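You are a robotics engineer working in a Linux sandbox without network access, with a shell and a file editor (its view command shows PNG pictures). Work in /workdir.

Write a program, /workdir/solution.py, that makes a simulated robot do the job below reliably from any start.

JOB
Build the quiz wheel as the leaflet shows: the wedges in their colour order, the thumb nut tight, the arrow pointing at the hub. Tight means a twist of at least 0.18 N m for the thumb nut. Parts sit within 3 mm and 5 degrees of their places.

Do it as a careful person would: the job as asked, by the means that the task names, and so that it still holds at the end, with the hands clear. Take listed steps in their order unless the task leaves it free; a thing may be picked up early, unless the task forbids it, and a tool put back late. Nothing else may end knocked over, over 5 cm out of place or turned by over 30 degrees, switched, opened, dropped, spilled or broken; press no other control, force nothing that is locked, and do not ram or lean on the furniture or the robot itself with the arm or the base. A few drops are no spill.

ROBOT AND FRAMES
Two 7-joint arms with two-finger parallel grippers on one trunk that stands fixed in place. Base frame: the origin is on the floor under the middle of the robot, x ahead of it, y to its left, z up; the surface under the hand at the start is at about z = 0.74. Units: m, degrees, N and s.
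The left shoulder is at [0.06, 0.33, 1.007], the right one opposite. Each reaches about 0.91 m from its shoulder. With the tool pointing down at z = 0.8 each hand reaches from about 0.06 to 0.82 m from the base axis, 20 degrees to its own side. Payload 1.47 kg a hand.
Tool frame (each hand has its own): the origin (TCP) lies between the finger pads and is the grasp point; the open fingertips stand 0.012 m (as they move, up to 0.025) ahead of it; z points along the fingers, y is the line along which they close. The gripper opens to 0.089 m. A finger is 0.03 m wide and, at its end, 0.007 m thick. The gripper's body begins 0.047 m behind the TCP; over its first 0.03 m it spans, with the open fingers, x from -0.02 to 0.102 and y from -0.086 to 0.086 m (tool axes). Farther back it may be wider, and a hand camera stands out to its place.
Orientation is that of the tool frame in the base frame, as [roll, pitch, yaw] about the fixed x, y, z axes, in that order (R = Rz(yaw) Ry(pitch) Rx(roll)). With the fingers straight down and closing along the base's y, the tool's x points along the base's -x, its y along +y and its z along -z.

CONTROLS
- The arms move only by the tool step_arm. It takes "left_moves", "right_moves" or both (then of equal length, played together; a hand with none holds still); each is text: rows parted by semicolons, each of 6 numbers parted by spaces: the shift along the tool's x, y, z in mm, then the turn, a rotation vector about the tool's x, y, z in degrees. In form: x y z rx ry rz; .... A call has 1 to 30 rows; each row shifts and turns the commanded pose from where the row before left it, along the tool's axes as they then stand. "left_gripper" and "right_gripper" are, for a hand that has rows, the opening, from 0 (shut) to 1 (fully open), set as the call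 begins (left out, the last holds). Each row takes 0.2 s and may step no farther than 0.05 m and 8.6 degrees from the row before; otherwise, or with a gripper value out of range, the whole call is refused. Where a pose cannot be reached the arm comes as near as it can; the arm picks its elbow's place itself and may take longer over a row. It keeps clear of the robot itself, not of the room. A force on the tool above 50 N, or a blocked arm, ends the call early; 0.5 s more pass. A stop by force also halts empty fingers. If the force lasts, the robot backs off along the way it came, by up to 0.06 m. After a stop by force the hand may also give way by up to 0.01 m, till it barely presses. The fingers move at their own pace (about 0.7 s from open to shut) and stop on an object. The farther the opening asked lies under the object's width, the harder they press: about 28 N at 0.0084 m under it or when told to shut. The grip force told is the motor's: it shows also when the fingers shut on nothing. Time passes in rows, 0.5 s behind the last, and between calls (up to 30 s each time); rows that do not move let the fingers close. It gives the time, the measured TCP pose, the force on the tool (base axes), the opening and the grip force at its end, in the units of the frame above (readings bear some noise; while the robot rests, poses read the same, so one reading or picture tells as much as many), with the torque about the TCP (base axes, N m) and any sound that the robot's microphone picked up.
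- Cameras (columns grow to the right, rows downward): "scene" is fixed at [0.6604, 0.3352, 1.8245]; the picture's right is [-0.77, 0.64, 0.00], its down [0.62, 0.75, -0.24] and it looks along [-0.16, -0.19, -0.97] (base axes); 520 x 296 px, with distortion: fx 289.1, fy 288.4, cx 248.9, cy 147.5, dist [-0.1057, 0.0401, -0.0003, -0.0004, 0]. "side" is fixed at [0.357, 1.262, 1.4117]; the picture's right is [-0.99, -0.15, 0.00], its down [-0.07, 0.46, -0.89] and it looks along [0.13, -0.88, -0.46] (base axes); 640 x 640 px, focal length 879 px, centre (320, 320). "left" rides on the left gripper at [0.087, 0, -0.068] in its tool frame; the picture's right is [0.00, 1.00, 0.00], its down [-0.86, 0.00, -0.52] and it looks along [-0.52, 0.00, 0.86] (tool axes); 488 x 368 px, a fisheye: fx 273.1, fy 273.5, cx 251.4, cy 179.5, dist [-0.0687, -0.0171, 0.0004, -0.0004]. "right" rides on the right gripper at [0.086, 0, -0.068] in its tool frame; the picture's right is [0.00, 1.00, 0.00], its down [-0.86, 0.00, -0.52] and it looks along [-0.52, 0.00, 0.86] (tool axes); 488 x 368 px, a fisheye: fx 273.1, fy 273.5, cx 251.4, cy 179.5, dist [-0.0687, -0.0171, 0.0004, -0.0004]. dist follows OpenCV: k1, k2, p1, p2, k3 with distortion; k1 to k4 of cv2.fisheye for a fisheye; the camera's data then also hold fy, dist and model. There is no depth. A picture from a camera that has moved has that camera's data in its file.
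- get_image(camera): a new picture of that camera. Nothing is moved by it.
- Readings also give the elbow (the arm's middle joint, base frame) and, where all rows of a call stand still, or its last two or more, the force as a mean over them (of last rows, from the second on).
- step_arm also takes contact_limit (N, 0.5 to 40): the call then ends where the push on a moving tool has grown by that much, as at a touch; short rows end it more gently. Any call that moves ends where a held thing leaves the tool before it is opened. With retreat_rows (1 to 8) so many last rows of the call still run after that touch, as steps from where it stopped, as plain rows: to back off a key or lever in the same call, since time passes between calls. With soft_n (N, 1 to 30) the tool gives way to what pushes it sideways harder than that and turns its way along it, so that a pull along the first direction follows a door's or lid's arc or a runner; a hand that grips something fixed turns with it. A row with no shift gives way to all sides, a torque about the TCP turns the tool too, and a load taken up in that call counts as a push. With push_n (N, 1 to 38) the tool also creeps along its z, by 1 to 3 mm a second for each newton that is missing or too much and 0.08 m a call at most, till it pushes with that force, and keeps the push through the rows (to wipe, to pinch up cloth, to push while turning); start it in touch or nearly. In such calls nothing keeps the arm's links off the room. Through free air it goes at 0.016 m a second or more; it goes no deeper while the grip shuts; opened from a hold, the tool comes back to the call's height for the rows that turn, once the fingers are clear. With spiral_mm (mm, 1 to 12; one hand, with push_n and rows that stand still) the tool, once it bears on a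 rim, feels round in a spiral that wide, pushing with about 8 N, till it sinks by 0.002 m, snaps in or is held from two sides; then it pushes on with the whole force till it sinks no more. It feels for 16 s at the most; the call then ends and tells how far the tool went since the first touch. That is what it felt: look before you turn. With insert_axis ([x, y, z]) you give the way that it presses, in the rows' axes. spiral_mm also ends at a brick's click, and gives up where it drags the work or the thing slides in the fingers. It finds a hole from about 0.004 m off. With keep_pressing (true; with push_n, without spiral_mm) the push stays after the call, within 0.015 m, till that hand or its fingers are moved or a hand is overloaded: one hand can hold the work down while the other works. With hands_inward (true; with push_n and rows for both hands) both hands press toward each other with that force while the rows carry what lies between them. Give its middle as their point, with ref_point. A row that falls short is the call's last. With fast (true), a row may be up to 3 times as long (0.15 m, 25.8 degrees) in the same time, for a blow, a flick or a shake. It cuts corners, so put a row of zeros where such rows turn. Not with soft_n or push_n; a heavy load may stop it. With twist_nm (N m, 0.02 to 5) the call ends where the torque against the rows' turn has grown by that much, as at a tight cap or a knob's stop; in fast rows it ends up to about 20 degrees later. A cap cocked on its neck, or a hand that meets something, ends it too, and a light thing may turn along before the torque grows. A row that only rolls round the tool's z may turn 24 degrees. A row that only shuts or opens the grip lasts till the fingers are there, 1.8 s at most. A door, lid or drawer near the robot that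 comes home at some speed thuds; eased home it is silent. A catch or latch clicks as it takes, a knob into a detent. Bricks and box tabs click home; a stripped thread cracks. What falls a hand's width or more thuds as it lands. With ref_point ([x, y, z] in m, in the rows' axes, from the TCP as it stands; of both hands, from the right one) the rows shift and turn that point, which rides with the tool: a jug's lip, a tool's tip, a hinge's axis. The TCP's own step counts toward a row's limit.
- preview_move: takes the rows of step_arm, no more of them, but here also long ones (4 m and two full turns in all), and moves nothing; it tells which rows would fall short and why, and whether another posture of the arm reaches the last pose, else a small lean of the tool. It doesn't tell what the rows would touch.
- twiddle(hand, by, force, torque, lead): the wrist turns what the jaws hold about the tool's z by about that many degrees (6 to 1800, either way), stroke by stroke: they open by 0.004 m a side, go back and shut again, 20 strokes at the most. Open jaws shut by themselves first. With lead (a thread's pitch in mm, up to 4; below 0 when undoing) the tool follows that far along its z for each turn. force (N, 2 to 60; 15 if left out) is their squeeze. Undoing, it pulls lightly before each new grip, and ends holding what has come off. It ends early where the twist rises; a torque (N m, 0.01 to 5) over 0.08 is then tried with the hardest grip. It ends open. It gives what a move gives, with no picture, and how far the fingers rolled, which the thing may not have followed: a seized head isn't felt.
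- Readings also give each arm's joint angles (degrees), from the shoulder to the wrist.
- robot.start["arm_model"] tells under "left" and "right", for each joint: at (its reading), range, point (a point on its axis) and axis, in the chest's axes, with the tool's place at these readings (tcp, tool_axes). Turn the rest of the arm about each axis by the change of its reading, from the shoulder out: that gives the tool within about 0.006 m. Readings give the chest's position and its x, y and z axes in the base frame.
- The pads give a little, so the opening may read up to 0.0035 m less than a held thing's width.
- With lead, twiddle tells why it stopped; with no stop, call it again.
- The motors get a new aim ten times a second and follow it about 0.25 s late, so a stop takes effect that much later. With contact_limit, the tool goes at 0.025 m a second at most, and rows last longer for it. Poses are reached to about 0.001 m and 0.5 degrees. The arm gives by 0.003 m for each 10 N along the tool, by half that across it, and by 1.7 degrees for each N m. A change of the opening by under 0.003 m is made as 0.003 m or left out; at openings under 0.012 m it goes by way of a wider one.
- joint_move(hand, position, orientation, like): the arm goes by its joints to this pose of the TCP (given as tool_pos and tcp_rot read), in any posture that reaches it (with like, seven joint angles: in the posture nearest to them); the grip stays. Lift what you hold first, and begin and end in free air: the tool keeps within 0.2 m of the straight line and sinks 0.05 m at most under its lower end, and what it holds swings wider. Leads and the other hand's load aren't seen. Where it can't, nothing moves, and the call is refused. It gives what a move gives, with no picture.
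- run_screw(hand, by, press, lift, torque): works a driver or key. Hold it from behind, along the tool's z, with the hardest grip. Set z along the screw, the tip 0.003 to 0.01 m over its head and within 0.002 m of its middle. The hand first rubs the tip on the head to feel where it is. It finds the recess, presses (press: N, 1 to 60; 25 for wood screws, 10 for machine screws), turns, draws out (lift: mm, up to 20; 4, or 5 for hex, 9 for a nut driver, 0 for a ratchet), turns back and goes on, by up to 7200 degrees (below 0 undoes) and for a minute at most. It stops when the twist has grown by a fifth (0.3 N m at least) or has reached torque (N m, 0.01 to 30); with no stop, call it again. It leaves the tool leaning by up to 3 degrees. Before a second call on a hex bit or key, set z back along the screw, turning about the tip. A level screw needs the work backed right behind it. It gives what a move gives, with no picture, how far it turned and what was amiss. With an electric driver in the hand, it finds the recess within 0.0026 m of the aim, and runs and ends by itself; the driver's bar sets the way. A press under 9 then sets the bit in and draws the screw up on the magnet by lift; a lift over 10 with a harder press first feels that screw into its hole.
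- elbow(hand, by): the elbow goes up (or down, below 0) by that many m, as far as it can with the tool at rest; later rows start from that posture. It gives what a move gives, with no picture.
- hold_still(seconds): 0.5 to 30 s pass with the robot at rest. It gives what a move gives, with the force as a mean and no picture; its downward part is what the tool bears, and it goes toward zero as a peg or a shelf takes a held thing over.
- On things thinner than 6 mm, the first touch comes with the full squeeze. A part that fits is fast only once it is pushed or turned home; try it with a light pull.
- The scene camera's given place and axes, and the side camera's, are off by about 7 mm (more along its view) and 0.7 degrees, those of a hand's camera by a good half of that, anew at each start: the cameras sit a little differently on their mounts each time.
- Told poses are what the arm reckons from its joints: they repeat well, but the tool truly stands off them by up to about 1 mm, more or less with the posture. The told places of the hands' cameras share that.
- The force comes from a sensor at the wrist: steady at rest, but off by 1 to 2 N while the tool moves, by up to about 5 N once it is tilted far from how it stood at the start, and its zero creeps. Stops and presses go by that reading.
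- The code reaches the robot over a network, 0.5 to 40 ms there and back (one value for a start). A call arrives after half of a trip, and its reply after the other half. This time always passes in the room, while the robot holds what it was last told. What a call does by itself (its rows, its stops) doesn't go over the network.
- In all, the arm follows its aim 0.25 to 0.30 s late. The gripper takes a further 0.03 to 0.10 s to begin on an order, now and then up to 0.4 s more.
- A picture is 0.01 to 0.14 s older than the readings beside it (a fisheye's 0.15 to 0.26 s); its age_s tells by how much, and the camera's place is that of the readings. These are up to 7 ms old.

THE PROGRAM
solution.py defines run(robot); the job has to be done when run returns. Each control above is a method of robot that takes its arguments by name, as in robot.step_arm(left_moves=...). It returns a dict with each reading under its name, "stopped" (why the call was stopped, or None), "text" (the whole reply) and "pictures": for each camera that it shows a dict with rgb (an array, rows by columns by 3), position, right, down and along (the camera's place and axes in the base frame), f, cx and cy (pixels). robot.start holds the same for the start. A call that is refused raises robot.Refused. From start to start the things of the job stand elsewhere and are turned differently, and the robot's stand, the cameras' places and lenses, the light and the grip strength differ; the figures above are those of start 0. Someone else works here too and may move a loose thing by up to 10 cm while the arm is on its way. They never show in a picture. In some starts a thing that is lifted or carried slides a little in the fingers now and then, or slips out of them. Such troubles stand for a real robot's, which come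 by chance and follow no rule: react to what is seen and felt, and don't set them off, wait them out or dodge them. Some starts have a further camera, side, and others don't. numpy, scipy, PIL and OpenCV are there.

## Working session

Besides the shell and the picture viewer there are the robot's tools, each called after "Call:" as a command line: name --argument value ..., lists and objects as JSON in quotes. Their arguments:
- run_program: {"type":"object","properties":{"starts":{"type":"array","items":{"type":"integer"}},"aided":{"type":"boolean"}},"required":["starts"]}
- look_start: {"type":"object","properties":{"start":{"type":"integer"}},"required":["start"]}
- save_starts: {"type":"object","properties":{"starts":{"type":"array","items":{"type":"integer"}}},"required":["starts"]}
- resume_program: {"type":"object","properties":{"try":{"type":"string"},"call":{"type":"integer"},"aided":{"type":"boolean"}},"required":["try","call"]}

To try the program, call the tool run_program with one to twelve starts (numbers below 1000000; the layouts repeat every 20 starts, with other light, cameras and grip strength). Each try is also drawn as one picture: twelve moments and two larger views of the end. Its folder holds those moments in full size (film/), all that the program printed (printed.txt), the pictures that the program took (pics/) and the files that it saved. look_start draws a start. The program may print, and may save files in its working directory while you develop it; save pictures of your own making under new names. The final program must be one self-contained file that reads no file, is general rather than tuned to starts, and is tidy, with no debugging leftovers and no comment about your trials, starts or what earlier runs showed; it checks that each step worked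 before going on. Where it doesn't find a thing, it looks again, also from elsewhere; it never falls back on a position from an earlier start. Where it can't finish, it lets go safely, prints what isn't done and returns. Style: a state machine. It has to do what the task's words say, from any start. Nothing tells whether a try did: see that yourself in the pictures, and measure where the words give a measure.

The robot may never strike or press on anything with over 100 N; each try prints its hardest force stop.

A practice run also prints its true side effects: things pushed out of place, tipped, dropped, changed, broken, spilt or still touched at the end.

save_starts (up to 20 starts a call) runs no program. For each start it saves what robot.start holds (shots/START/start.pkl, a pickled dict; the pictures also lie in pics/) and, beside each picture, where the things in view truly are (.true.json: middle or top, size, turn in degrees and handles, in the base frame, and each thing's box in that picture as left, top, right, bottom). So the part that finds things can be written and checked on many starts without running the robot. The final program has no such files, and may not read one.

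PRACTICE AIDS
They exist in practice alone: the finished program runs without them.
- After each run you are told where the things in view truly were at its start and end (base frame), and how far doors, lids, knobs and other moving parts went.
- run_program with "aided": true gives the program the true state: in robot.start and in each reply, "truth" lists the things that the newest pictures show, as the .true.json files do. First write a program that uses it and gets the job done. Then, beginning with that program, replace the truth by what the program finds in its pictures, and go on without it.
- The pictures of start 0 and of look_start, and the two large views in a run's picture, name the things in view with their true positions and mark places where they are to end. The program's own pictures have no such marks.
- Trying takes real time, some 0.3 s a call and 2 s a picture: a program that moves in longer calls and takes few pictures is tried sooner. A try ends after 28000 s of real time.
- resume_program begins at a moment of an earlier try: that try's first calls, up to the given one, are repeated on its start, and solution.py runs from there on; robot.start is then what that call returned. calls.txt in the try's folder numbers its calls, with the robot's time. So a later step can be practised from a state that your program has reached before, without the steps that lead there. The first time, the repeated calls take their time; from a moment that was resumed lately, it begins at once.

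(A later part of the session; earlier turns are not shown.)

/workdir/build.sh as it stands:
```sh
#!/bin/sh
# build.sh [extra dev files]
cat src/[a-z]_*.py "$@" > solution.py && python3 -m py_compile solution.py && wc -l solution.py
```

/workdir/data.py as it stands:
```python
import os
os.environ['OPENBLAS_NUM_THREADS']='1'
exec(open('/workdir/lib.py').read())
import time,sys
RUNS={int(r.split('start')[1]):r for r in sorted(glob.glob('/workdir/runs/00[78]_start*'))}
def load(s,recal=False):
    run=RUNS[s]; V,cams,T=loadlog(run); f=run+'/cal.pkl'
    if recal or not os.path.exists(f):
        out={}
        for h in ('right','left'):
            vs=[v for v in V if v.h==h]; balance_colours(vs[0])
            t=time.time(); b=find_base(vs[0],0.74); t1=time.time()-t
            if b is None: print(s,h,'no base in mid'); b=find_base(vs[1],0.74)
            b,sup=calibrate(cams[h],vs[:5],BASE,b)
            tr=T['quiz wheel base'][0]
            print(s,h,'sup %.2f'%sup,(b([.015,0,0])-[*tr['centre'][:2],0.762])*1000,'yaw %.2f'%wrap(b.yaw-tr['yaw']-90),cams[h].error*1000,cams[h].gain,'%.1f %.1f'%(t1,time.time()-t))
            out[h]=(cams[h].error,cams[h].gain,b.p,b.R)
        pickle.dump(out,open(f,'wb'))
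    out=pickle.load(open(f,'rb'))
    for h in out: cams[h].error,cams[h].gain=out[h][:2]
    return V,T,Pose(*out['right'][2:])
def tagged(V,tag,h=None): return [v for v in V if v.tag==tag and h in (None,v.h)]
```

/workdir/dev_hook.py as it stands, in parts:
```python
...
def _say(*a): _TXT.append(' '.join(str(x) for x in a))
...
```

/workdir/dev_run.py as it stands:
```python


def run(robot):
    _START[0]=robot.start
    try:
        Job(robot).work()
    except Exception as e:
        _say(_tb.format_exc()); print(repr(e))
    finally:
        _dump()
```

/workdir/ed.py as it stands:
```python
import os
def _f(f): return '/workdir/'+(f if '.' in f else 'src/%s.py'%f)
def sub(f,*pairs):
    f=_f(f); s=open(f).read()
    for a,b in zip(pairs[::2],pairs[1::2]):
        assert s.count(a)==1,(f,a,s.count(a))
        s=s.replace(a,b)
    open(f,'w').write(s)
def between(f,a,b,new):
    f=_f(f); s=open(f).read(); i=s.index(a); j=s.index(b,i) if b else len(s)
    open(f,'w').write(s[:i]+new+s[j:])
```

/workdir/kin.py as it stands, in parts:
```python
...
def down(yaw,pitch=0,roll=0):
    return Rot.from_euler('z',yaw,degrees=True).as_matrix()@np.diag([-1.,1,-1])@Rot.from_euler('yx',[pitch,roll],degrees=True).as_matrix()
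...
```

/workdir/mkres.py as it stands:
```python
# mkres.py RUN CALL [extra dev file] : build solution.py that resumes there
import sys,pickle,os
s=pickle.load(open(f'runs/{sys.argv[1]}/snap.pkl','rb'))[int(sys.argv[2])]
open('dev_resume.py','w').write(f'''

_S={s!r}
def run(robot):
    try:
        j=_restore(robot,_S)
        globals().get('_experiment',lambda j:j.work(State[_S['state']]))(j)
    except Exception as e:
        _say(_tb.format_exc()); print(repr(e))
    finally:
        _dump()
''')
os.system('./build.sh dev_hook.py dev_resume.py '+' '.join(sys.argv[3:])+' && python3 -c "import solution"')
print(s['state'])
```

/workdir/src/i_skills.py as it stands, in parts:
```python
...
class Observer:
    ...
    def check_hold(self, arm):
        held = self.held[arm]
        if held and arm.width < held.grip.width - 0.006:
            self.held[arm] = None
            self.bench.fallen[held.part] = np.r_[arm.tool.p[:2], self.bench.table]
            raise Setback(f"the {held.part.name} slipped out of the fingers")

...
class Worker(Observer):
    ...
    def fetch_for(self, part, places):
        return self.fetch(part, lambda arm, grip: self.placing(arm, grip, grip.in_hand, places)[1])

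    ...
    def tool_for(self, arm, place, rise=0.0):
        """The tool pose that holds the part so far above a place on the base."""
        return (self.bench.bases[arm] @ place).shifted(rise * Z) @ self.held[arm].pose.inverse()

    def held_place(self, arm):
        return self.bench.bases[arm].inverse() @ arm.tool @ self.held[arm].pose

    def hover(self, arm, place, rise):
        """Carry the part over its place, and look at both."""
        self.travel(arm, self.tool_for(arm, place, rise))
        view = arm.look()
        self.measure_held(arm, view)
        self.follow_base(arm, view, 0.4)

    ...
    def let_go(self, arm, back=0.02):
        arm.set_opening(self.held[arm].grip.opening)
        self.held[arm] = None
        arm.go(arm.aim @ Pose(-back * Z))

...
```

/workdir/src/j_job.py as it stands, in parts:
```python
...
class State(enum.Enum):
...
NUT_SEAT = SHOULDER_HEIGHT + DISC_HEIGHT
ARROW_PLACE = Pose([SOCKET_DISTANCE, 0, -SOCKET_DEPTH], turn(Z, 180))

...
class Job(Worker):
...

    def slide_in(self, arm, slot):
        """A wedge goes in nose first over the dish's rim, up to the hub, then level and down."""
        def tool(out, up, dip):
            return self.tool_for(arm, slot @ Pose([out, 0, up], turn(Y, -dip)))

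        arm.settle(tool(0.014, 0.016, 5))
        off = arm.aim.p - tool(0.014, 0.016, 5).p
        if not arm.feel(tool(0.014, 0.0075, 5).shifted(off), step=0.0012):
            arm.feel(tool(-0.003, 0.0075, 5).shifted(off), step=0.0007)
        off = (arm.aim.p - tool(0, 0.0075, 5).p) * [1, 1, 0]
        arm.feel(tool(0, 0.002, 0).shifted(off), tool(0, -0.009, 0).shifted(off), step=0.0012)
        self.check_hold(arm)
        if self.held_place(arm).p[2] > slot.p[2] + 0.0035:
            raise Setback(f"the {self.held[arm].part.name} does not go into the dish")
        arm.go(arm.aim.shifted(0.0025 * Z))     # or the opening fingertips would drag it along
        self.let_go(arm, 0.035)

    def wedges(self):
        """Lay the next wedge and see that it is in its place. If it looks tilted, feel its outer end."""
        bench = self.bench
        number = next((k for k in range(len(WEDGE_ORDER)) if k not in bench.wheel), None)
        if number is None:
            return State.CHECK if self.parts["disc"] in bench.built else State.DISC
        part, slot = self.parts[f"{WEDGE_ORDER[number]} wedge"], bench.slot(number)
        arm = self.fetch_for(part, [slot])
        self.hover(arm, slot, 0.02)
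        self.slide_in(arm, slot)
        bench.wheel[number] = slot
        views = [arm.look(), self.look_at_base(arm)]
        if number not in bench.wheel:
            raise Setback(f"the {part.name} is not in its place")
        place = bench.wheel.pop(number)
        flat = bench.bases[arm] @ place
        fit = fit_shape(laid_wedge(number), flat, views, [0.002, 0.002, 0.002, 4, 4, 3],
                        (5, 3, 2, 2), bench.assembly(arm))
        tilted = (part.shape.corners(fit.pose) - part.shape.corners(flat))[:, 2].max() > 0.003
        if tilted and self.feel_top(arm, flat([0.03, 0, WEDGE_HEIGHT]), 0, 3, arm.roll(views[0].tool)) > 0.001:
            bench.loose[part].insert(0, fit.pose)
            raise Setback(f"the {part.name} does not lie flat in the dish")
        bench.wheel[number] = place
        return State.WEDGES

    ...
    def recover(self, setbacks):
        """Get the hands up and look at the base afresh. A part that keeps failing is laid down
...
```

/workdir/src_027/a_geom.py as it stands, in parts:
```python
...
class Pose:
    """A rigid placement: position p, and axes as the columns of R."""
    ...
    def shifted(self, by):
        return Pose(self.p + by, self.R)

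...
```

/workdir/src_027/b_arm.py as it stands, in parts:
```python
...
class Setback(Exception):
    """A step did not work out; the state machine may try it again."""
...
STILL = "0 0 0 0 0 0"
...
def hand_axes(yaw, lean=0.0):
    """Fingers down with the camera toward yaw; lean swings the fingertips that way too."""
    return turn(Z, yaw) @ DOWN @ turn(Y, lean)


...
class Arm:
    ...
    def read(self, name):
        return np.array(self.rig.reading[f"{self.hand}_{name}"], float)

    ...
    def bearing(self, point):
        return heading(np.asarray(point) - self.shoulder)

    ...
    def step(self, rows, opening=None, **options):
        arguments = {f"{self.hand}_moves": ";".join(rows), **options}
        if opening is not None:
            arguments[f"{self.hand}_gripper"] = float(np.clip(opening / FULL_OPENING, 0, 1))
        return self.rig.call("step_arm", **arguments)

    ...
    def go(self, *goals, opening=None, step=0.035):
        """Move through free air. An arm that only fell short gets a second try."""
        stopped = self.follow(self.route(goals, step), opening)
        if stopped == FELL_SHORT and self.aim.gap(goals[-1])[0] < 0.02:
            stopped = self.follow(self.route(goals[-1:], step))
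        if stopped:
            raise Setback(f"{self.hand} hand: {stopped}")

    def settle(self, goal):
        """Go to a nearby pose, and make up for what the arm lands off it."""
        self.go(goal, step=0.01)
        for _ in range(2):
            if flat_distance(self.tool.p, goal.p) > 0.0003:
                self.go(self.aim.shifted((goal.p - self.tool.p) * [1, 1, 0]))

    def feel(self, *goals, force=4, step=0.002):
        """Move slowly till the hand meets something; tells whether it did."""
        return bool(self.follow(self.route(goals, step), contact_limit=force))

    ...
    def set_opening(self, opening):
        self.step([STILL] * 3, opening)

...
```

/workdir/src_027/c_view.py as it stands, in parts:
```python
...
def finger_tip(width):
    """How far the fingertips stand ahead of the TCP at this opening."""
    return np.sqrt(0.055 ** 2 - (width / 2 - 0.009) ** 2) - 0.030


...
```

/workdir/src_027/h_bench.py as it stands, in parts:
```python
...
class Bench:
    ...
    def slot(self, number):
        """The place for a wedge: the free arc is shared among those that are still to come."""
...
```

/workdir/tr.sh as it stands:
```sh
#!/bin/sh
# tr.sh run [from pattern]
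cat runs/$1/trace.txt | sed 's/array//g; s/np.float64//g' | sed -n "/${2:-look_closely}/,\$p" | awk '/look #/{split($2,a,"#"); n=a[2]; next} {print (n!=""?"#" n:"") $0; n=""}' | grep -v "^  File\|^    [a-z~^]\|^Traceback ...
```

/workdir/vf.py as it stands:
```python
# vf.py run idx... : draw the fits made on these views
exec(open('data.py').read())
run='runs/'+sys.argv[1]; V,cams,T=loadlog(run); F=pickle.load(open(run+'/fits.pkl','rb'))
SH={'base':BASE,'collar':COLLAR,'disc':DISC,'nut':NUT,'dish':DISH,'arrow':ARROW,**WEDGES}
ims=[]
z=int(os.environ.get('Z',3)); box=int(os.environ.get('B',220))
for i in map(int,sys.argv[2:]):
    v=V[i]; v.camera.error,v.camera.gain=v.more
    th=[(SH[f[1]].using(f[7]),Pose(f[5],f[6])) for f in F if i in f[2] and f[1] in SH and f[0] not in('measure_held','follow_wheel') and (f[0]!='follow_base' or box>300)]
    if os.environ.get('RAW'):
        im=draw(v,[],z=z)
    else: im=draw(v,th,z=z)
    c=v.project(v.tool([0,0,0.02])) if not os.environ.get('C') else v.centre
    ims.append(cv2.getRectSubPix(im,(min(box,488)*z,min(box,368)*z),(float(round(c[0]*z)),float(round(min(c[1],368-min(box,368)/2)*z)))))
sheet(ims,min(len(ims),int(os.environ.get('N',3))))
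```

```bash
cd /workdir && ./tr.sh 030_start162 "STATE" 170 | grep -v "look_closely\|plan_grip\|fit take\|fit measure\|follow_base\|STATE" | sed 's/step_arm //' | head -44; B=300 Z=2 N=2 python3 vf.py 030_start162 3 4 5 6
```

```text
   call 401 left {'contact_limit': 4} -> row 15 (left): touch [376.9  85.9 783.1] F [-0.1, 0.5, 0.9] T [0.01, 0.07, -0.03] w 0.0272 t 703.7
  take call 402 cpu 0.1 ('red wedge', 0.0128, ([-0.8,  0. ,  0. ]))
  measure_held call 407 cpu 0.0 (([-0.3,  0.2,  0.6]), ([ 0. ,  0.6, -0. ]), 0.0128)
   call 411 left {'contact_limit': 4} ->  [ 509.6 -145.1  821.3] F [0.0, 0.3, 0.7] T [-0.04, 0.0, -0.03] w 0.0128 t 718.9
   call 412 left {'contact_limit': 4} ->  [ 511.5 -129.6  822.7] F [-0.2, -1.5, 1.3] T [-0.1, 0.06, -0.02] w 0.0128 t 724.6
   call 413 left {'contact_limit': 4} -> row 5 (left): touch [ 511.5 -131.2  822.2] F [0.3, -2.1, 1.8] T [-0.2, 0.07, -0.04] w 0.0128 t 726.1
SETBACK WEDGES the red wedge does not go into the dish
  follow_wheel call 419 cpu 0.3 {0: '-6.2/0.9', 1: '-6.7/1.4', 2: '-7.3/2.5', 3: '-4.9/2.2', 4: '0.5/3.9'}
  measure_held call 424 cpu 0.0 (([-0.4,  0.3,  0.6]), ([-0. ,  0.8, -0.3]), 0.0128)
   call 428 left {'contact_limit': 4} ->  [ 509.6 -144.4  821.7] F [0.1, -0.1, 0.5] T [-0.03, 0.02, -0.03] w 0.0128 t 754.0
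   call 429 left {'contact_limit': 4} ->  [ 511.5 -129.5  822.9] F [0.2, -1.9, -0.1] T [-0.14, 0.04, -0.04] w 0.0128 t 759.8
   call 430 left {'contact_limit': 4} -> row 6 (left): touch [ 511.3 -131.1  822.6] F [-0.3, -2.3, 1.5] T [-0.15, 0.04, -0.05] w 0.0128 t 761.4
SETBACK WEDGES the red wedge does not go into the dish
  follow_wheel call 436 cpu 0.4 {0: '-6.2/0.8', 1: '-6.7/1.5', 2: '-7.3/2.4', 3: '-4.8/2.2', 4: '0.3/4.5'}
  measure_held call 441 cpu 0.0 (([-0.4,  0.2,  0.7]), ([-0. ,  0.9, -0.5]), 0.0128)
   call 445 left {'contact_limit': 4} ->  [ 509.8 -144.5  822.2] F [0.1, 0.4, -0.3] T [-0.08, 0.04, -0.03] w 0.0128 t 789.5
   call 446 left {'contact_limit': 4} ->  [ 511.2 -129.4  823.8] F [-0.3, -0.4, -0.3] T [-0.06, 0.03, -0.03] w 0.0128 t 795.3
   call 447 left {'contact_limit': 4} -> row 6 (left): touch [ 511.2 -131.   822.3] F [0.1, -2.6, 1.7] T [-0.1, 0.04, -0.04] w 0.0128 t 796.9
SETBACK WEDGES the red wedge does not go into the dish
   call 451 left {'contact_limit': 4} -> row 25 (left): touch [376.3  84.7 783.2] F [-0.1, 0.7, 0.5] T [-0.1, 0.04, -0.04] w 0.0128 t 807.6
  let_go red wedge [-147.3  160.1  -14.3] yaw -175.1 tilt 0.1 F [-0.1  0.7  0.5] call 451
  follow_wheel call 457 cpu 0.4 {0: '-6.3/0.7', 1: '-7.0/1.7', 2: '-7.4/2.6', 3: '-5.0/2.7', 4: '0.3/5.1'}
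   call 472 left {'contact_limit': 4} -> row 15 (left): touch [377.6  85.6 783.1] F [-0.6, 0.6, 1.1] T [-0.07, -0.02, -0.02] w 0.0264 t 839.9
  take call 473 cpu 0.1 ('red wedge', 0.0128, ([-0.4,  0. ,  0. ]))
  measure_held call 478 cpu 0.0 (([0.1, 0.1, 1.6]), ([ 0.1, -0.6, -3.1]), 0.0128)
   call 480 left {'contact_limit': 4} ->  [ 508.  -143.8  822.9] F [-0.2, -0.3, 0.6] T [-0.03, -0.04, -0.03] w 0.0128 t 853.6
   call 481 left {'contact_limit': 4} ->  [ 508.7 -128.3  823.7] F [0.1, -3.2, 0.4] T [-0.15, 0.04, -0.05] w 0.0128 t 859.4
   call 482 left {'contact_limit': 4} -> row 6 (left): touch [ 508.1 -129.9  822.8] F [-0.4, 0.2, 1.3] T [-0.07, 0.01, -0.03] w 0.0128 t 861.1
SETBACK WEDGES the red wedge does not go into the dish
  follow_wheel call 488 cpu 0.4 {0: '-7.8/0.6', 1: '-8.3/1.3', 2: '-8.9/2.4', 3: '-6.5/2.5', 4: '-2.4/5.3'}
  measure_held call 493 cpu 0.0 (([-0.3,  0.3,  1.6]), ([ 0. , -1.7, -3.2]), 0.0128)
   call 497 left {'contact_limit': 4} ->  [ 504.7 -142.9  823.3] F [-0.2, 0.2, 0.9] T [-0.09, -0.03, -0.04] w 0.0128 t 889.0
   call 498 left {'contact_limit': 4} -> row 26 (left): touch [ 506.3 -127.7  824.4] F [0.1, -0.8, 0.6] T [-0.09, 0.06, -0.05] w 0.0128 t 895.0
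   call 499 left {'contact_limit': 4} -> row 5 (left): touch [ 505.8 -129.   823.9] F [0.2, -1.5, 1.3] T [-0.07, 0.07, -0.05] w 0.0128 t 896.6
SETBACK WEDGES the red wedge does not go into the dish
  follow_wheel call 505 cpu 0.4 {0: '-8.8/0.7', 1: '-9.3/1.4', 2: '-9.9/2.4', 3: '-7.5/2.3', 4: '-3.4/5.3'}
  measure_held call 510 cpu 0.0 (([-1.1,  0.2,  2.6]), ([ 0.2, -3.3, -4.3]), 0.0128)
   call 514 left {'contact_limit': 4} ->  [ 505.  -142.6  824.8] F [0.1, 0.1, 1.1] T [-0.05, 0.01, -0.04] w 0.0128 t 924.7
   call 515 left {'contact_limit': 4} -> row 26 (left): touch [ 506.5 -126.9  824.8] F [-0.3, -1.0, 0.7] T [-0.08, 0.0, -0.04] w 0.0128 t 930.5
   call 516 left {'contact_limit': 4} -> row 6 (left): touch [ 506.7 -129.6  823.7] F [0.0, -1.6, 0.9] T [-0.17, 0.03, -0.06] w 0.0128 t 932.3
SETBACK WEDGES the red wedge does not go into the dish
   call 520 left {'contact_limit': 4} -> row 25 (left): touch [377.7  85.5 785.1] F [0.2, 0.3, -0.1] T [-0.06, 0.06, -0.02] w 0.0128 t 943.0
  let_go red wedge [-147.2  159.7  -14.3] yaw -175.0 tilt 0.3 F [ 0.2  0.3 -0.1] call 520
  follow_wheel call 526 cpu 0.5 {0: '-9.0/0.8', 1: '-9.7/1.5', 2: '-10.1/2.4', 3: '-7.8/2.9', 4: '-3.4/5.3'}
```

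View /workdir/v/a.png

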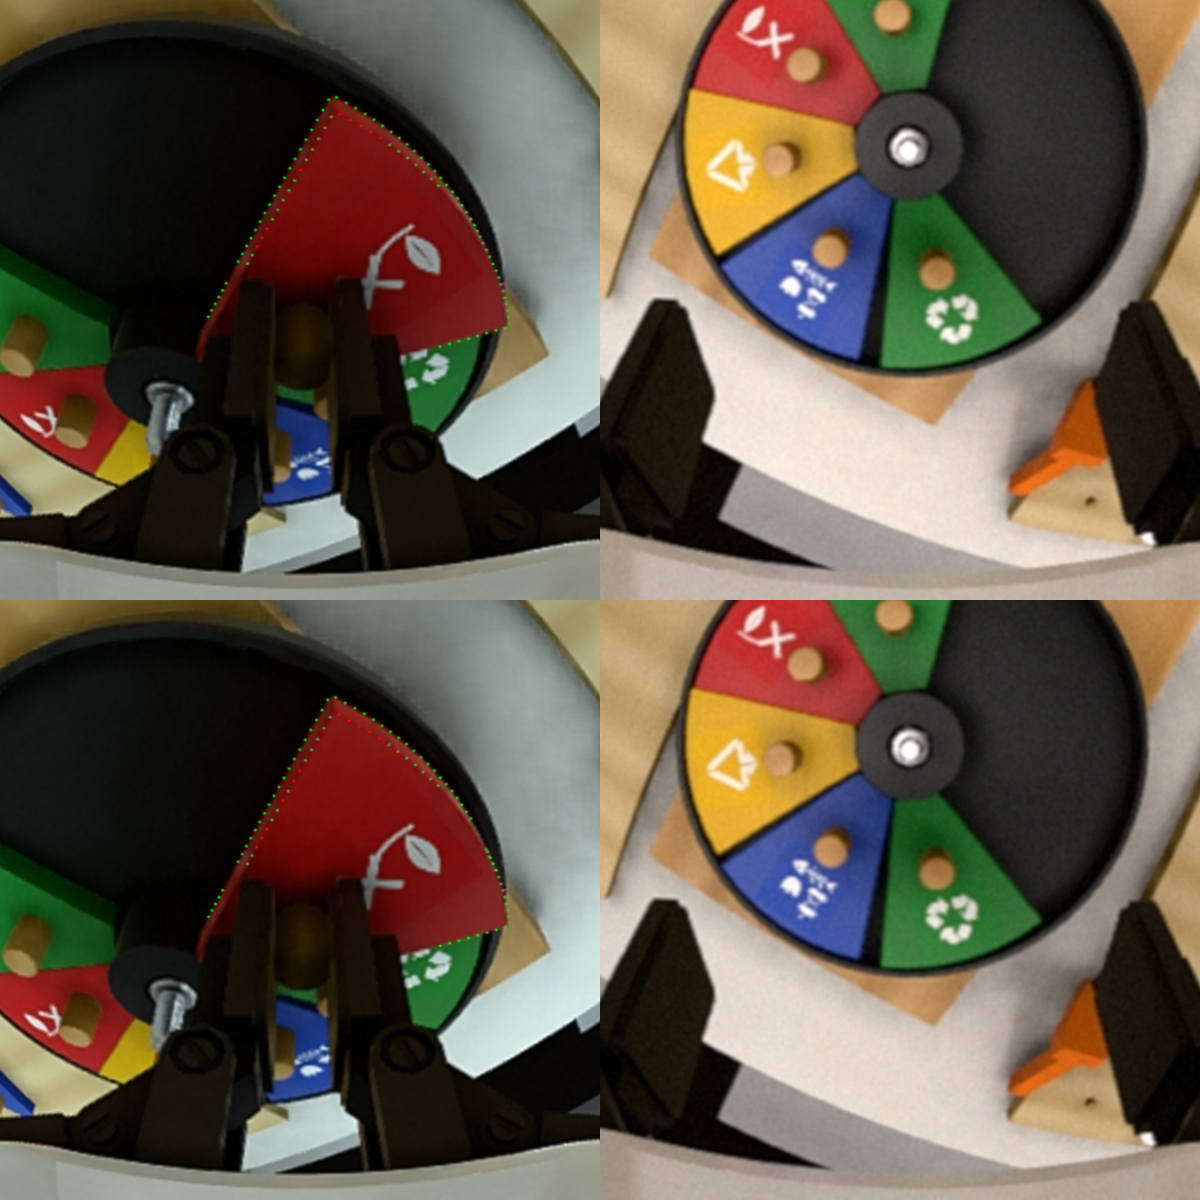

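```bash
cd /workdir && python3 - <<'E'
from ed import *
between('j_job','    def slide_in(','    def wedges(','''    def slide_in(self, arm, slot):
        """A wedge slides in on the dish's rim, parting its neighbours, up to the hub. There it goes down."""
        inward = -(self.bench.bases[arm] @ slot).R[:, 0]
        self.hover(arm, slot @ WEDGE_ENTRY, 0.014)
        arm.settle(self.tool_for(arm, slot @ WEDGE_ENTRY, 0.009))
        arm.feel(arm.aim.shifted(-0.009 * Z), step=0.0012)
        arm.feel(arm.aim.shifted((WEDGE_ENTRY.p[0] + 0.003) * inward), step=0.0008)
        arm.feel(arm.aim.shifted(-0.016 * Z), step=0.0012)
        self.check_hold(arm)
        if self.held_place(arm).p[2] > slot.p[2] + 0.0025:
            raise Setback(f"the {self.held[arm].part.name} does not go into the dish")
        arm.go(arm.aim.shifted(0.0025 * Z))     # or the opening fingertips would drag it along
        self.let_go(arm, 0.035)

''')
sub('j_job','''        arm = self.fetch_for(part, [slot])
        self.hover(arm, slot, 0.02)
''','''        arm = self.fetch_for(part, [slot @ WEDGE_ENTRY])
''','''ARROW_PLACE = Pose(''','''WEDGE_ENTRY = Pose([0.025, 0, 0.0065])      # from its place, out and up onto the dish's rim
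ARROW_PLACE = Pose(''')
E
cat > dev_x.py <<'E'


def _experiment(j):
    for k in range(6):
        try:
            if j.wedges() is not State.WEDGES: break
        except Setback as e: j.recover(1)
E
python3 mkres.py 027_start162 386 dev_x.py
```

```text
2071 solution.py
WEDGES
```

Call:
resume_program --try "027_start162" --call 386 --aided true

```text
start 162: the program ran to its end; ended at 848 s after 107 calls; force stops 0; side effects: none; picture: runs/031_start162/film.png
truly, at the start (base frame, m): quiz wheel base middle [0.529, -0.085, 0.782], turned -94.0 degrees; bearing collar middle [0.538, -0.241, 0.758], turned 85.0 degrees; wheel dish middle [0.543, -0.38, 0.767], turned 94.0 degrees; blue wedge middle [0.606, 0.178, 0.761], turned -93.0 degrees; yellow wedge middle [0.604, 0.078, 0.761], turned -92.0 degrees; red wedge middle [0.368, 0.085, 0.761], turned 91.0 degrees; green wedge middle [0.41, 0.182, 0.761], turned -86.0 degrees; blue wedge middle [0.508, 0.18, 0.761], turned -100.0 degrees; yellow wedge middle [0.506, 0.08, 0.761], turned -94.0 degrees; red wedge middle [0.511, 0.316, 0.761], turned 169.0 degrees; green wedge middle [0.4, 0.359, 0.753], turned -63.0 degrees; hub disc middle [0.383, -0.352, 0.756], turned 94.0 degrees; arrow pointer middle [0.406, -0.231, 0.749], turned 94.0 degrees; thumb nut middle [0.388, -0.422, 0.76], turned 94.0 degrees; wedge board middle [0.509, 0.18, 0.744], turned -91.0 degrees
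truly, at the end (base frame, m): quiz wheel base middle [0.529, -0.085, 0.782], turned -94.0 degrees; wheel dish middle [0.513, -0.084, 0.789], turned 128.0 degrees; blue wedge middle [0.456, -0.077, 0.792], turned 85.0 degrees; yellow wedge middle [0.549, -0.129, 0.792], turned -141.0 degrees; red wedge middle [0.507, -0.141, 0.792], turned 174.0 degrees; green wedge middle [0.558, -0.047, 0.792], turned -52.0 degrees; blue wedge middle [0.57, -0.089, 0.792], turned -97.0 degrees; yellow wedge middle [0.478, -0.038, 0.792], turned 38.0 degrees; red wedge middle [0.52, -0.026, 0.792], turned -7.0 degrees; green wedge middle [0.469, -0.12, 0.792], turned 130.0 degrees; hub disc middle [0.383, -0.352, 0.756], turned 94.0 degrees; arrow pointer middle [0.406, -0.231, 0.749], turned 94.0 degrees; thumb nut middle [0.388, -0.422, 0.76], turned 94.0 degrees; wedge board middle [0.509, 0.18, 0.744], turned -91.0 degrees; wheel parts board middle [0.503, -0.383, 0.758], turned -86.0 degrees; quiz wheel leaflet middle [0.837, -0.079, 0.873], turned -76.0 degrees
```

```bash
cd /workdir && ./tr.sh 031_start162 "STATE" 170 | grep -v "look_closely\|plan_grip\|fit take\|follow_base\|take call" | sed 's/step_arm //' | head -44
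```

```text
STATE WEDGES call 386 t 677.8
   call 401 left {'contact_limit': 4} -> row 15 (left): touch [377.   85.  783.2] F [0.1, 0.3, 0.2] T [-0.06, 0.06, -0.03] w 0.0272 t 705.0
#3   fit measure_held red sup 0.98 n68 moved [ 0.  -0.3 -1. ] [-0.1 -0.3 -0.1]
  measure_held call 407 cpu 0.0 (([-1.1,  0.1,  1. ]), ([0.1, 0.2, 0.1]), 0.0128)
   call 411 left {'contact_limit': 4} ->  [ 509.3 -159.1  822.2] F [0.0, 0.2, 1.3] T [-0.05, -0.03, -0.02] w 0.0128 t 720.0
   call 412 left {'contact_limit': 4} ->  [ 510.6 -137.1  822.1] F [0.2, 0.3, 0.7] T [-0.13, 0.01, -0.04] w 0.0128 t 726.4
   call 413 left {'contact_limit': 4} ->  [ 511.6 -131.8  821.1] F [-0.1, -0.6, -0.6] T [-0.03, 0.04, -0.04] w 0.0128 t 728.5
   call 414 left {'contact_limit': 4} -> row 11 (left): touch [ 511.4 -132.2  813.8] F [0.1, 0.4, 0.4] T [-0.08, 0.02, -0.03] w 0.0128 t 731.3
  let_go red wedge [ -0.7 -47.3  18. ] yaw -90.7 tilt 0.2 F [-0.4 -1.5 -1. ] call 415
  follow_wheel call 423 cpu 0.5 {0: '-4.2/0.6', 1: '-4.8/1.4', 2: '-5.2/2.3', 3: '-3.0/2.4', 4: '-0.8/1.9', 5: '0.4/-1.2'}
   fit wedges red sup 1.00 n122 moved [-0.1 -0.1 -0.4] [ 0.6  0.2 -0. ]
STATE WEDGES call 423 t 739.3
   call 438 left {'contact_limit': 4} -> row 15 (left): touch [595.1  79.2 783.5] F [-0.1, 0.6, 0.7] T [-0.05, -0.02, -0.04] w 0.0275 t 760.8
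#9   fit measure_held yellow sup 0.67 n79 moved [ 0.  -0.1 -1.2] [-0.   0.   0.3]
  measure_held call 444 cpu 0.2 (([-0.5,  0.1,  1.2]), ([-0. , -0. , -0.3]), 0.0128)
   call 446 left {'contact_limit': 4} ->  [ 561.6 -141.3  822. ] F [0.0, 0.3, 0.4] T [-0.09, 0.02, -0.03] w 0.0128 t 773.5
   call 447 left {'contact_limit': 4} ->  [ 548.9 -123.1  822. ] F [-0.1, 0.2, 0.2] T [-0.09, -0.03, -0.03] w 0.0128 t 779.9
   call 448 left {'contact_limit': 4} ->  [ 543.7 -120.5  821.3] F [1.2, -1.2, -0.5] T [-0.09, 0.01, -0.03] w 0.0128 t 782.2
   call 449 left {'contact_limit': 4} -> row 12 (left): touch [ 544.3 -120.6  813.6] F [0.5, -0.3, 0.5] T [-0.11, 0.0, -0.03] w 0.0128 t 785.2
  let_go yellow wedge [ 32.5 -34.6  17.5] yaw -46.1 tilt 0.6 F [ 1.9 -2.5 -1.2] call 450
  follow_wheel call 458 cpu 0.6 {0: '-4.4/0.6', 1: '-5.0/1.2', 2: '-5.5/2.3', 3: '-3.3/2.6', 4: '-1.7/1.4', 5: '-1.9/0.8', 6: '-1.6/0.5'}
   fit wedges yellow sup 1.00 n181 moved [-0.1 -0.1 -0.2] [-0.9  0.4 -0.1]
STATE WEDGES call 458 t 793.5
   call 473 left {'contact_limit': 4} -> row 15 (left): touch [499.8 183.7 783.6] F [-0.3, 0.3, 0.4] T [-0.03, 0.03, -0.02] w 0.0264 t 815.6
#15   fit measure_held blue sup 0.91 n78 moved [-0.3 -0.1 -1.8] [-0.   0.3 -0.2]
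  measure_held call 479 cpu 0.0 (([-1.1,  0.2,  1.8]), ([-0.1, -0.3,  0.2]), 0.0128)
   call 481 left {'contact_limit': 4} ->  [588.9 -93.5 823.1] F [0.2, 0.3, 0.4] T [-0.08, 0.02, -0.02] w 0.0128 t 828.2
   call 482 left {'contact_limit': 4} ->  [567.1 -90.  823. ] F [0.0, 0.1, 0.8] T [-0.04, -0.02, -0.03] w 0.0128 t 834.6
   call 483 left {'contact_limit': 4} ->  [561.1 -88.9 823.1] F [-0.1, 0.2, -0.5] T [-0.03, 0.01, -0.03] w 0.0128 t 836.8
   call 484 left {'contact_limit': 4} -> row 11 (left): touch [561.6 -88.9 813.8] F [-0.2, 0.3, 0.5] T [-0.04, -0.03, -0.02] w 0.0128 t 839.6
  let_go blue wedge [46.3 -0.7 18. ] yaw -2.9 tilt 0.2 F [-0.2  0.7 -0.7] call 485
  follow_wheel call 493 cpu 0.6 {0: '-2.3/-1.2', 1: '-3.1/-0.4', 2: '-3.9/1.0', 3: '-4.4/2.1', 4: '-2.0/1.2', 5: '-2.5/0.7', 6: '-2.6/0.4', 7: '-2.2/-0.9'}
   fit wedges blue sup 0.98 n175 moved [-0.   0.   0.1] [-0.6 -0.3 -0.2]
STATE WEDGES call 493 t 848.1
```

```bash
cd /workdir && ./build.sh dev_hook.py dev_run.py && python3 -c "import solution" && ./tr.sh 027_start171 "STATE NUT" 330 | sed -n '/STATE NUT/,/STATE ARROW/p' | grep -v "look_closely\|plan_grip\|fit "| sed 's/step_arm //'; grep -h -o "sound[^/]*" runs/027*/trace.txt | sort | uniq -c | head; python3 sm.py 027 | cut -c1-420
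```

```text
2063 solution.py
STATE NUT call 456 t 762.8
   SHORT call 457 right 1 from [555.   -2.4 865.2] yaw 33.5 tilt 179.8 goal [555.   -2.4 865.2] yaw 33.5 tilt 179.8 at [554.7  -2.5 861. ] yaw 33.6 tilt 179.7 joints [7.8, 33.6, 31.7, 94.0, -19.7, 58.1, 12.1] F [-0.5, -0.2, 0.5] 
   call 473 right {'contact_limit': 4} ->  [ 491.2 -321.   783. ] F [-0.3, 0.0, 0.6] T [0.01, -0.04, 0.02] w 0.0459 t 785.5
  take call 474 cpu 0.1 ('nut', 0.0316, ([-0.7,  0. ,  1. ]))
  measure_held call 478 cpu 0.2 (([-1.1, -0. ,  0.5]), ([ 0.2, -0.8,  0.1]), 0.0316)
   call 485 right {'contact_limit': 3} -> row 6 (right): touch [555.3  -2.1 852.6] F [-0.6, -0.4, 0.4] T [-0.02, -0.03, 0.02] w 0.0316 t 800.3
   call 486 right {'push_n': 4} ->  [555.1  -2.3 852.5] F [-2.5, -1.9, 5.4] T [-0.1, 0.0, 0.06] w 0.0316 t 801.3
   call 487 right {'ref_point': [-0.000478000160902603, -0.00028567511092592035, 0.0], 'push_n': 4} ->  [554.8  -2.5 852. ] F [1.2, 0.5, 3.5] T [0.02, 0.0, 0.05] w 0.0313 t 804.8
   call 489 right {'contact_limit': 3.5} -> row 5 (right): touch [554.8  -2.5 852.1] F [0.1, 0.2, 0.2] T [0.02, -0.05, 0.05] w 0.0313 t 807.3
  let_go nut [ 0.4  0.9 60.4] yaw -140.0 tilt 1.8 F [0.1 0.2 0.2] call 489
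STATE TIGHTEN call 491 t 809.6
  follow_wheel call 494 cpu 0.5 {0: '-0.9/-0.9', 1: '-1.3/-0.2', 2: '-2.4/1.0', 3: '-3.1/1.9', 4: '-1.1/1.5', 5: '-1.5/0.9', 6: '-1.5/1.2', 7: '-1.4/1.1'}
   call 496 right {'contact_limit': 4} -> row 12 (right): touch [554.5  -1.9 862.4] F [-0.4, -0.2, 1.1] T [0.03, -0.04, 0.02] w 0.0187 t 820.1
   call 497 right {'push_n': 3} ->  [554.6  -1.9 862.4] F [-0.5, -0.2, 2.9] T [-0.02, -0.04, 0.02] w 0.0187 t 821.0
  feel_top call 497 cpu 0.0 8.3
   call 503 right {'contact_limit': 4} ->  [554.8  -2.5 852. ] F [-0.2, -0.1, 0.5] T [0.04, -0.02, 0.02] w 0.0456 t 829.1
   call 504 twiddle right {'by': 1440, 'lead': 1.25, 'torque': 0.28} ->  [555.2  -2.4 849.7] F [-0.3, -0.1, 0.7] T [0.03, -0.04, 0.03] w 0.0473 t 893.8
      text: fingers rolled: 1080.0 / strokes: 7
   call 505 twiddle right {'by': 1440, 'lead': 1.25, 'torque': 0.28} ->  [555.3  -2.6 846.8] F [-0.3, -0.1, 0.5] T [0.04, -0.03, 0.03] w 0.0473 t 956.2
      text: fingers rolled: 900.0 / strokes: 6
   call 506 twiddle right {'by': 1440, 'lead': 1.25, 'torque': 0.28} -> the twist at the wrist rose to the torque asked for [555.1  -1.9 846.9] F [-0.4, -0.1, 0.4] T [0.03, -0.05, 0.03] w 0.0462 t 979.2
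      text: fingers rolled: 83.0 / strokes: 3
   call 508 right {'ref_point': [-3.3456246876728546e-05, 0.0005783819079965835, 0.0], 'twist_nm': 0.26} -> row 2 (right): the torque grew by the amount asked [555.2  -2.  846.9] F [-0.2, -0.1, 0.9] T [0.02, -0.05, -0.03] w 0.0313 t 981.7
  follow_wheel call 513 cpu 0.5 {0: '-1.1/-0.5', 1: '-1.3/-0.0', 2: '-2.4/1.0', 3: '-3.1/2.0', 4: '-1.1/1.5', 5: '-1.4/0.9', 6: '-1.4/1.0', 7: '-1.4/1.0'}
   call 515 right {'contact_limit': 4} -> row 14 (right): touch [554.3  -2.5 855.4] F [-0.6, -0.3, 1.4] T [0.02, -0.03, 0.02] w 0.0184 t 993.9
   call 516 right {'push_n': 3} ->  [554.3  -2.5 855.4] F [-0.6, -0.3, 2.7] T [0.01, -0.06, 0.03] w 0.0184 t 994.9
  feel_top call 516 cpu 0.0 1.3
STATE ARROW call 516 t 994.9
027_start160 ov6 lc1 SUR9.3 SUR-3.2 spiral@COL COL0.3 DIS0.4 DIS1.3 pull:Y TIG8.3 r1090 r900 r85 T-0.13 TIG1.0 slid@ARR[-0.0, 0.3, 3.6][3.5, -3.3, 0.7] chk sup 0.77 n207 [ 0.4 -1.9 0.4] [-0.8 -1.4 -0.1]
027_start161 ov5 lc0 SUR-9.4 SUR8.4 COL0.3 !DIS:the dish slipped out of the fingers DIS0.3 WED-1.8 WED-1.5 !DIS:the disc slipped out of the fingers DIS1.4 pull:Y TIG8.6 r1050 r910 r85 T-0.19 TIG1.4 slid@ARR[-1.3, -2.1, 5.0][0.2, 1.8, 1.7] !ARR:the arrow does not go into its socket slid@ARR[-5.3, -1.9, 6.4][-0.0, -0.2, 1.8] chk sup 0.78 n215 [-1.1 2.6 1. ] [ 1.5 -2. 0.1]
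027_start162 ov6 lc0 SUR-1.0 SUR1.5 spiral@COL COL-0.1 DIS-0.1 !WED:the green wedge does not go into the dish !WED:the green wedge does not go into the dish !WED:the green wedge does not go into the dish !WED:the red wedge does not go into the dish !WED:the red wedge does not go into the dish !WED:the red wedge does not go into the dish DIS1.1 pull:Y TIG8.4 r1090 r880 r107 T-0.22 TIG1.1 !ARR:the arrow had to be moved
027_start165 ov7 lc0 SUR3.7 SUR5.1 COL-0.0 DIS-0.1 slid@WED[-1.5, -0.1, 4.0][0.9, -8.1, -2.0] !WED:the blue wedge does not go into the dish slid@WED[-1.9, -0.2, 4.2][1.0, -8.8, -2.2] DIS1.1 pull:Y TIG8.1 r1060 r900 r85 T-0.16 TIG0.9 chk sup 0.76 n186 [0.4 4.6 0.3] [ 2.6 -1.7 -1.6]
027_start166 ov4 lc0 SUR1.1 SUR-0.5 COL-0.0 DIS0.2 !WED:the yellow wedge does not go into the dish !WED:the yellow wedge slipped out of the fingers DIS1.0 pull:Y TIG8.1 r1090 r900 r182 T-0.18 TIG0.9 chk sup 0.76 n201 [-0.5 -2.7 0.2] [-1.6 0.2 -0.1]
027_start168 ov2 lc0 SUR-5.8 SUR-1.8 COL-0.1 DIS0.1 !WED:the blue wedge is not where it was DIS0.8 pull:Y TIG8.1 r1090 r900 r63 T-0.28 TIG1.1 slid@ARR[-3.3, 0.6, 2.5][-0.6, -1.3, 0.3] chk sup 0.86 n195 [-0.6 2.5 -0. ] [ 1.7 -0.9 -0.3]
027_start169 ov6 lc0 SUR-3.3 SUR-1.9 COL0.1 !DIS:the dish slipped out of the fingers !DIS:the dish is not where it was !DIS:the dish slipped out of the fingers slid@DIS[-4.0, 1.2, -0.6][-1.2, -0.9, -5.4] spiral@DIS DIS0.1 !WED:the green wedge slipped out of the fingers DIS1.2 pull:Y TIG8.0 r1060 r900 r108 T-0.26 TIG1.1 chk sup 0.78 n207 [-0.3 -1.9 1.3] [-0.8 -1.3 -0.3]
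027_start171 ov5 lc0 SUR-7.0 SUR-6.4 COL0.2 DIS0.3 DIS1.3 pull:Y TIG8.3 r1080 r900 r83 T-0.03 TIG1.3 slid@ARR[-3.6, -0.9, 1.2][0.5, -1.6, -0.6] chk sup 0.78 n194 [-0.9 0.5 0.3] [ 0. -0.6 -0.3]
027_start174 ov3 lc0 SUR1.8 SUR-4.7 COL0.4 DIS0.1 WED-2.3 !WED:the blue wedge slipped out of the fingers DIS1.3 pull:Y TIG8.3 r1090 r900 r85 T0.01 TIG1.2 slid@ARR[1.3, 0.3, 6.6][-0.0, 2.1, -0.3] chk sup 0.80 n209 [ 0.5 -2.1 0.1] [-0.8 -2. -0.1]
027_start176 ov4 lc0 SUR-7.7 SUR3.0 COL0.2 DIS0.3 DIS1.4 pull:Y TIG8.5 r1050 r900 r108 T-0.29 TIG1.5 lo@arrow0.45 !ARR:the arrow has shifted in the fingers lo@arrow0.50 slid@ARR[0.0, -0.7, 1.7][0.2, -0.1, 8.9] chk sup 0.76 n205 [ 0.1 -1.5 0.7] [-1.4 -2. -0.1]
027_start177 ov2 lc0 SUR-4.7 SUR10.7 COL0.1 DIS0.2 WED-1.8 WED-1.9 DIS1.1 pull:Y TIG8.3 r1090 r900 r85 T-0.2 TIG1.0 chk sup 0.78 n183 [ 1.7 -1.2 0.5] [-1.4 0. -0.1]
027_start179 ov4 lc0 SUR-2.9 SUR-3.6 COL0.2 DIS0.1 DIS1.6 pull:Y TIG8.4 r1050 r900 r113 T-0.22 TIG1.5 chk sup 0.78 n203 [-0.9 -1.5 0.6] [-1. 0.4 -0.8]
```

```bash
cd /workdir && cat > dev_x.py <<'E'


def _experiment(j):
    part, arm = j.parts["nut"], j.right
    spot, grip = j.bench.bases[arm](NUT_SEAT * Z + .0013*Z), part.grips[0]
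    tool = Pose(spot + (0.007 + finger_tip(grip.width)) * Z, hand_axes(arm.bearing(spot)))
    arm.go(arm.aim.shifted(0.006 * Z)); arm.set_opening(grip.opening); arm.settle(tool.shifted(0.016 * Z)); arm.feel(arm.aim.shifted(-0.016 * Z))
    _say('XX open',arm.read('ft_torque'),arm.tool.yaw)
    arm.set_opening(0)
    for k in range(16):
        _say('XX',k,arm.read('ft_torque')[2],round(arm.tool.yaw,2))
        arm.step(['0 0 0 0 0 0.3',STILL,STILL,STILL])
    for k in range(26):
        _say('XX back',k,arm.read('ft_torque')[2],round(arm.tool.yaw,2))
        arm.step(['0 0 0 0 0 -0.4',STILL,STILL,STILL])
    arm.set_opening(grip.opening)
E
python3 mkres.py 027_start171 516 dev_x.py
```

```text
2080 solution.py
ARROW
```

Call:
resume_program --try "027_start171" --call 516 --aided true

```text
start 171: the program ran to its end; ended at 1065 s after 50 calls; force stops 0; side effects: none; picture: runs/032_start171/film.png
truly, at the start (base frame, m): quiz wheel base middle [0.571, -0.001, 0.782], turned -85.0 degrees; bearing collar middle [0.458, -0.143, 0.754], turned 130.0 degrees; wheel dish middle [0.65, -0.292, 0.767], turned 90.0 degrees; blue wedge middle [0.745, 0.291, 0.761], turned -146.0 degrees; yellow wedge middle [0.707, 0.188, 0.761], turned -91.0 degrees; red wedge middle [0.501, 0.185, 0.761], turned 50.0 degrees; green wedge middle [0.512, 0.288, 0.761], turned -84.0 degrees; blue wedge middle [0.623, 0.287, 0.761], turned -166.0 degrees; yellow wedge middle [0.609, 0.188, 0.761], turned -93.0 degrees; red wedge middle [0.659, 0.451, 0.759], turned -32.0 degrees; green wedge middle [0.52, 0.463, 0.758], turned -16.0 degrees; hub disc middle [0.492, -0.252, 0.756], turned 90.0 degrees; arrow pointer middle [0.492, -0.389, 0.791], turned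 -180.0 degrees; thumb nut middle [0.492, -0.322, 0.76], turned 90.0 degrees; wedge board middle [0.61, 0.288, 0.744], turned -90.0 degrees; wheel parts board middle [0.61, -0.292, 0.758], turned -90.0 degrees
truly, at the end (base frame, m): quiz wheel base middle [0.571, -0.001, 0.782], turned -85.0 degrees; bearing collar middle [0.556, -0.002, 0.768], turned -161.0 degrees; wheel dish middle [0.555, -0.002, 0.789], turned 112.0 degrees; blue wedge middle [0.612, 0.001, 0.792], turned -86.0 degrees; yellow wedge middle [0.598, -0.04, 0.792], turned -131.0 degrees; red wedge middle [0.559, -0.059, 0.792], turned -176.0 degrees; green wedge middle [0.594, 0.042, 0.792], turned -41.0 degrees; blue wedge middle [0.497, -0.004, 0.792], turned 93.0 degrees; yellow wedge middle [0.513, 0.037, 0.792], turned 48.0 degrees; red wedge middle [0.552, 0.056, 0.792], turned 4.0 degrees; green wedge middle [0.517, -0.045, 0.792], turned 140.0 degrees; hub disc middle [0.556, -0.002, 0.81], turned 55.0 degrees; arrow pointer middle [0.492, -0.389, 0.791], turned 180.0 degrees; thumb nut middle [0.556, -0.002, 0.822], turned 58.0 degrees; wheel parts board middle [0.61, -0.292, 0.758], turned -90.0 degrees; wedge board middle [0.61, 0.288, 0.744], turned -90.0 degrees
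```

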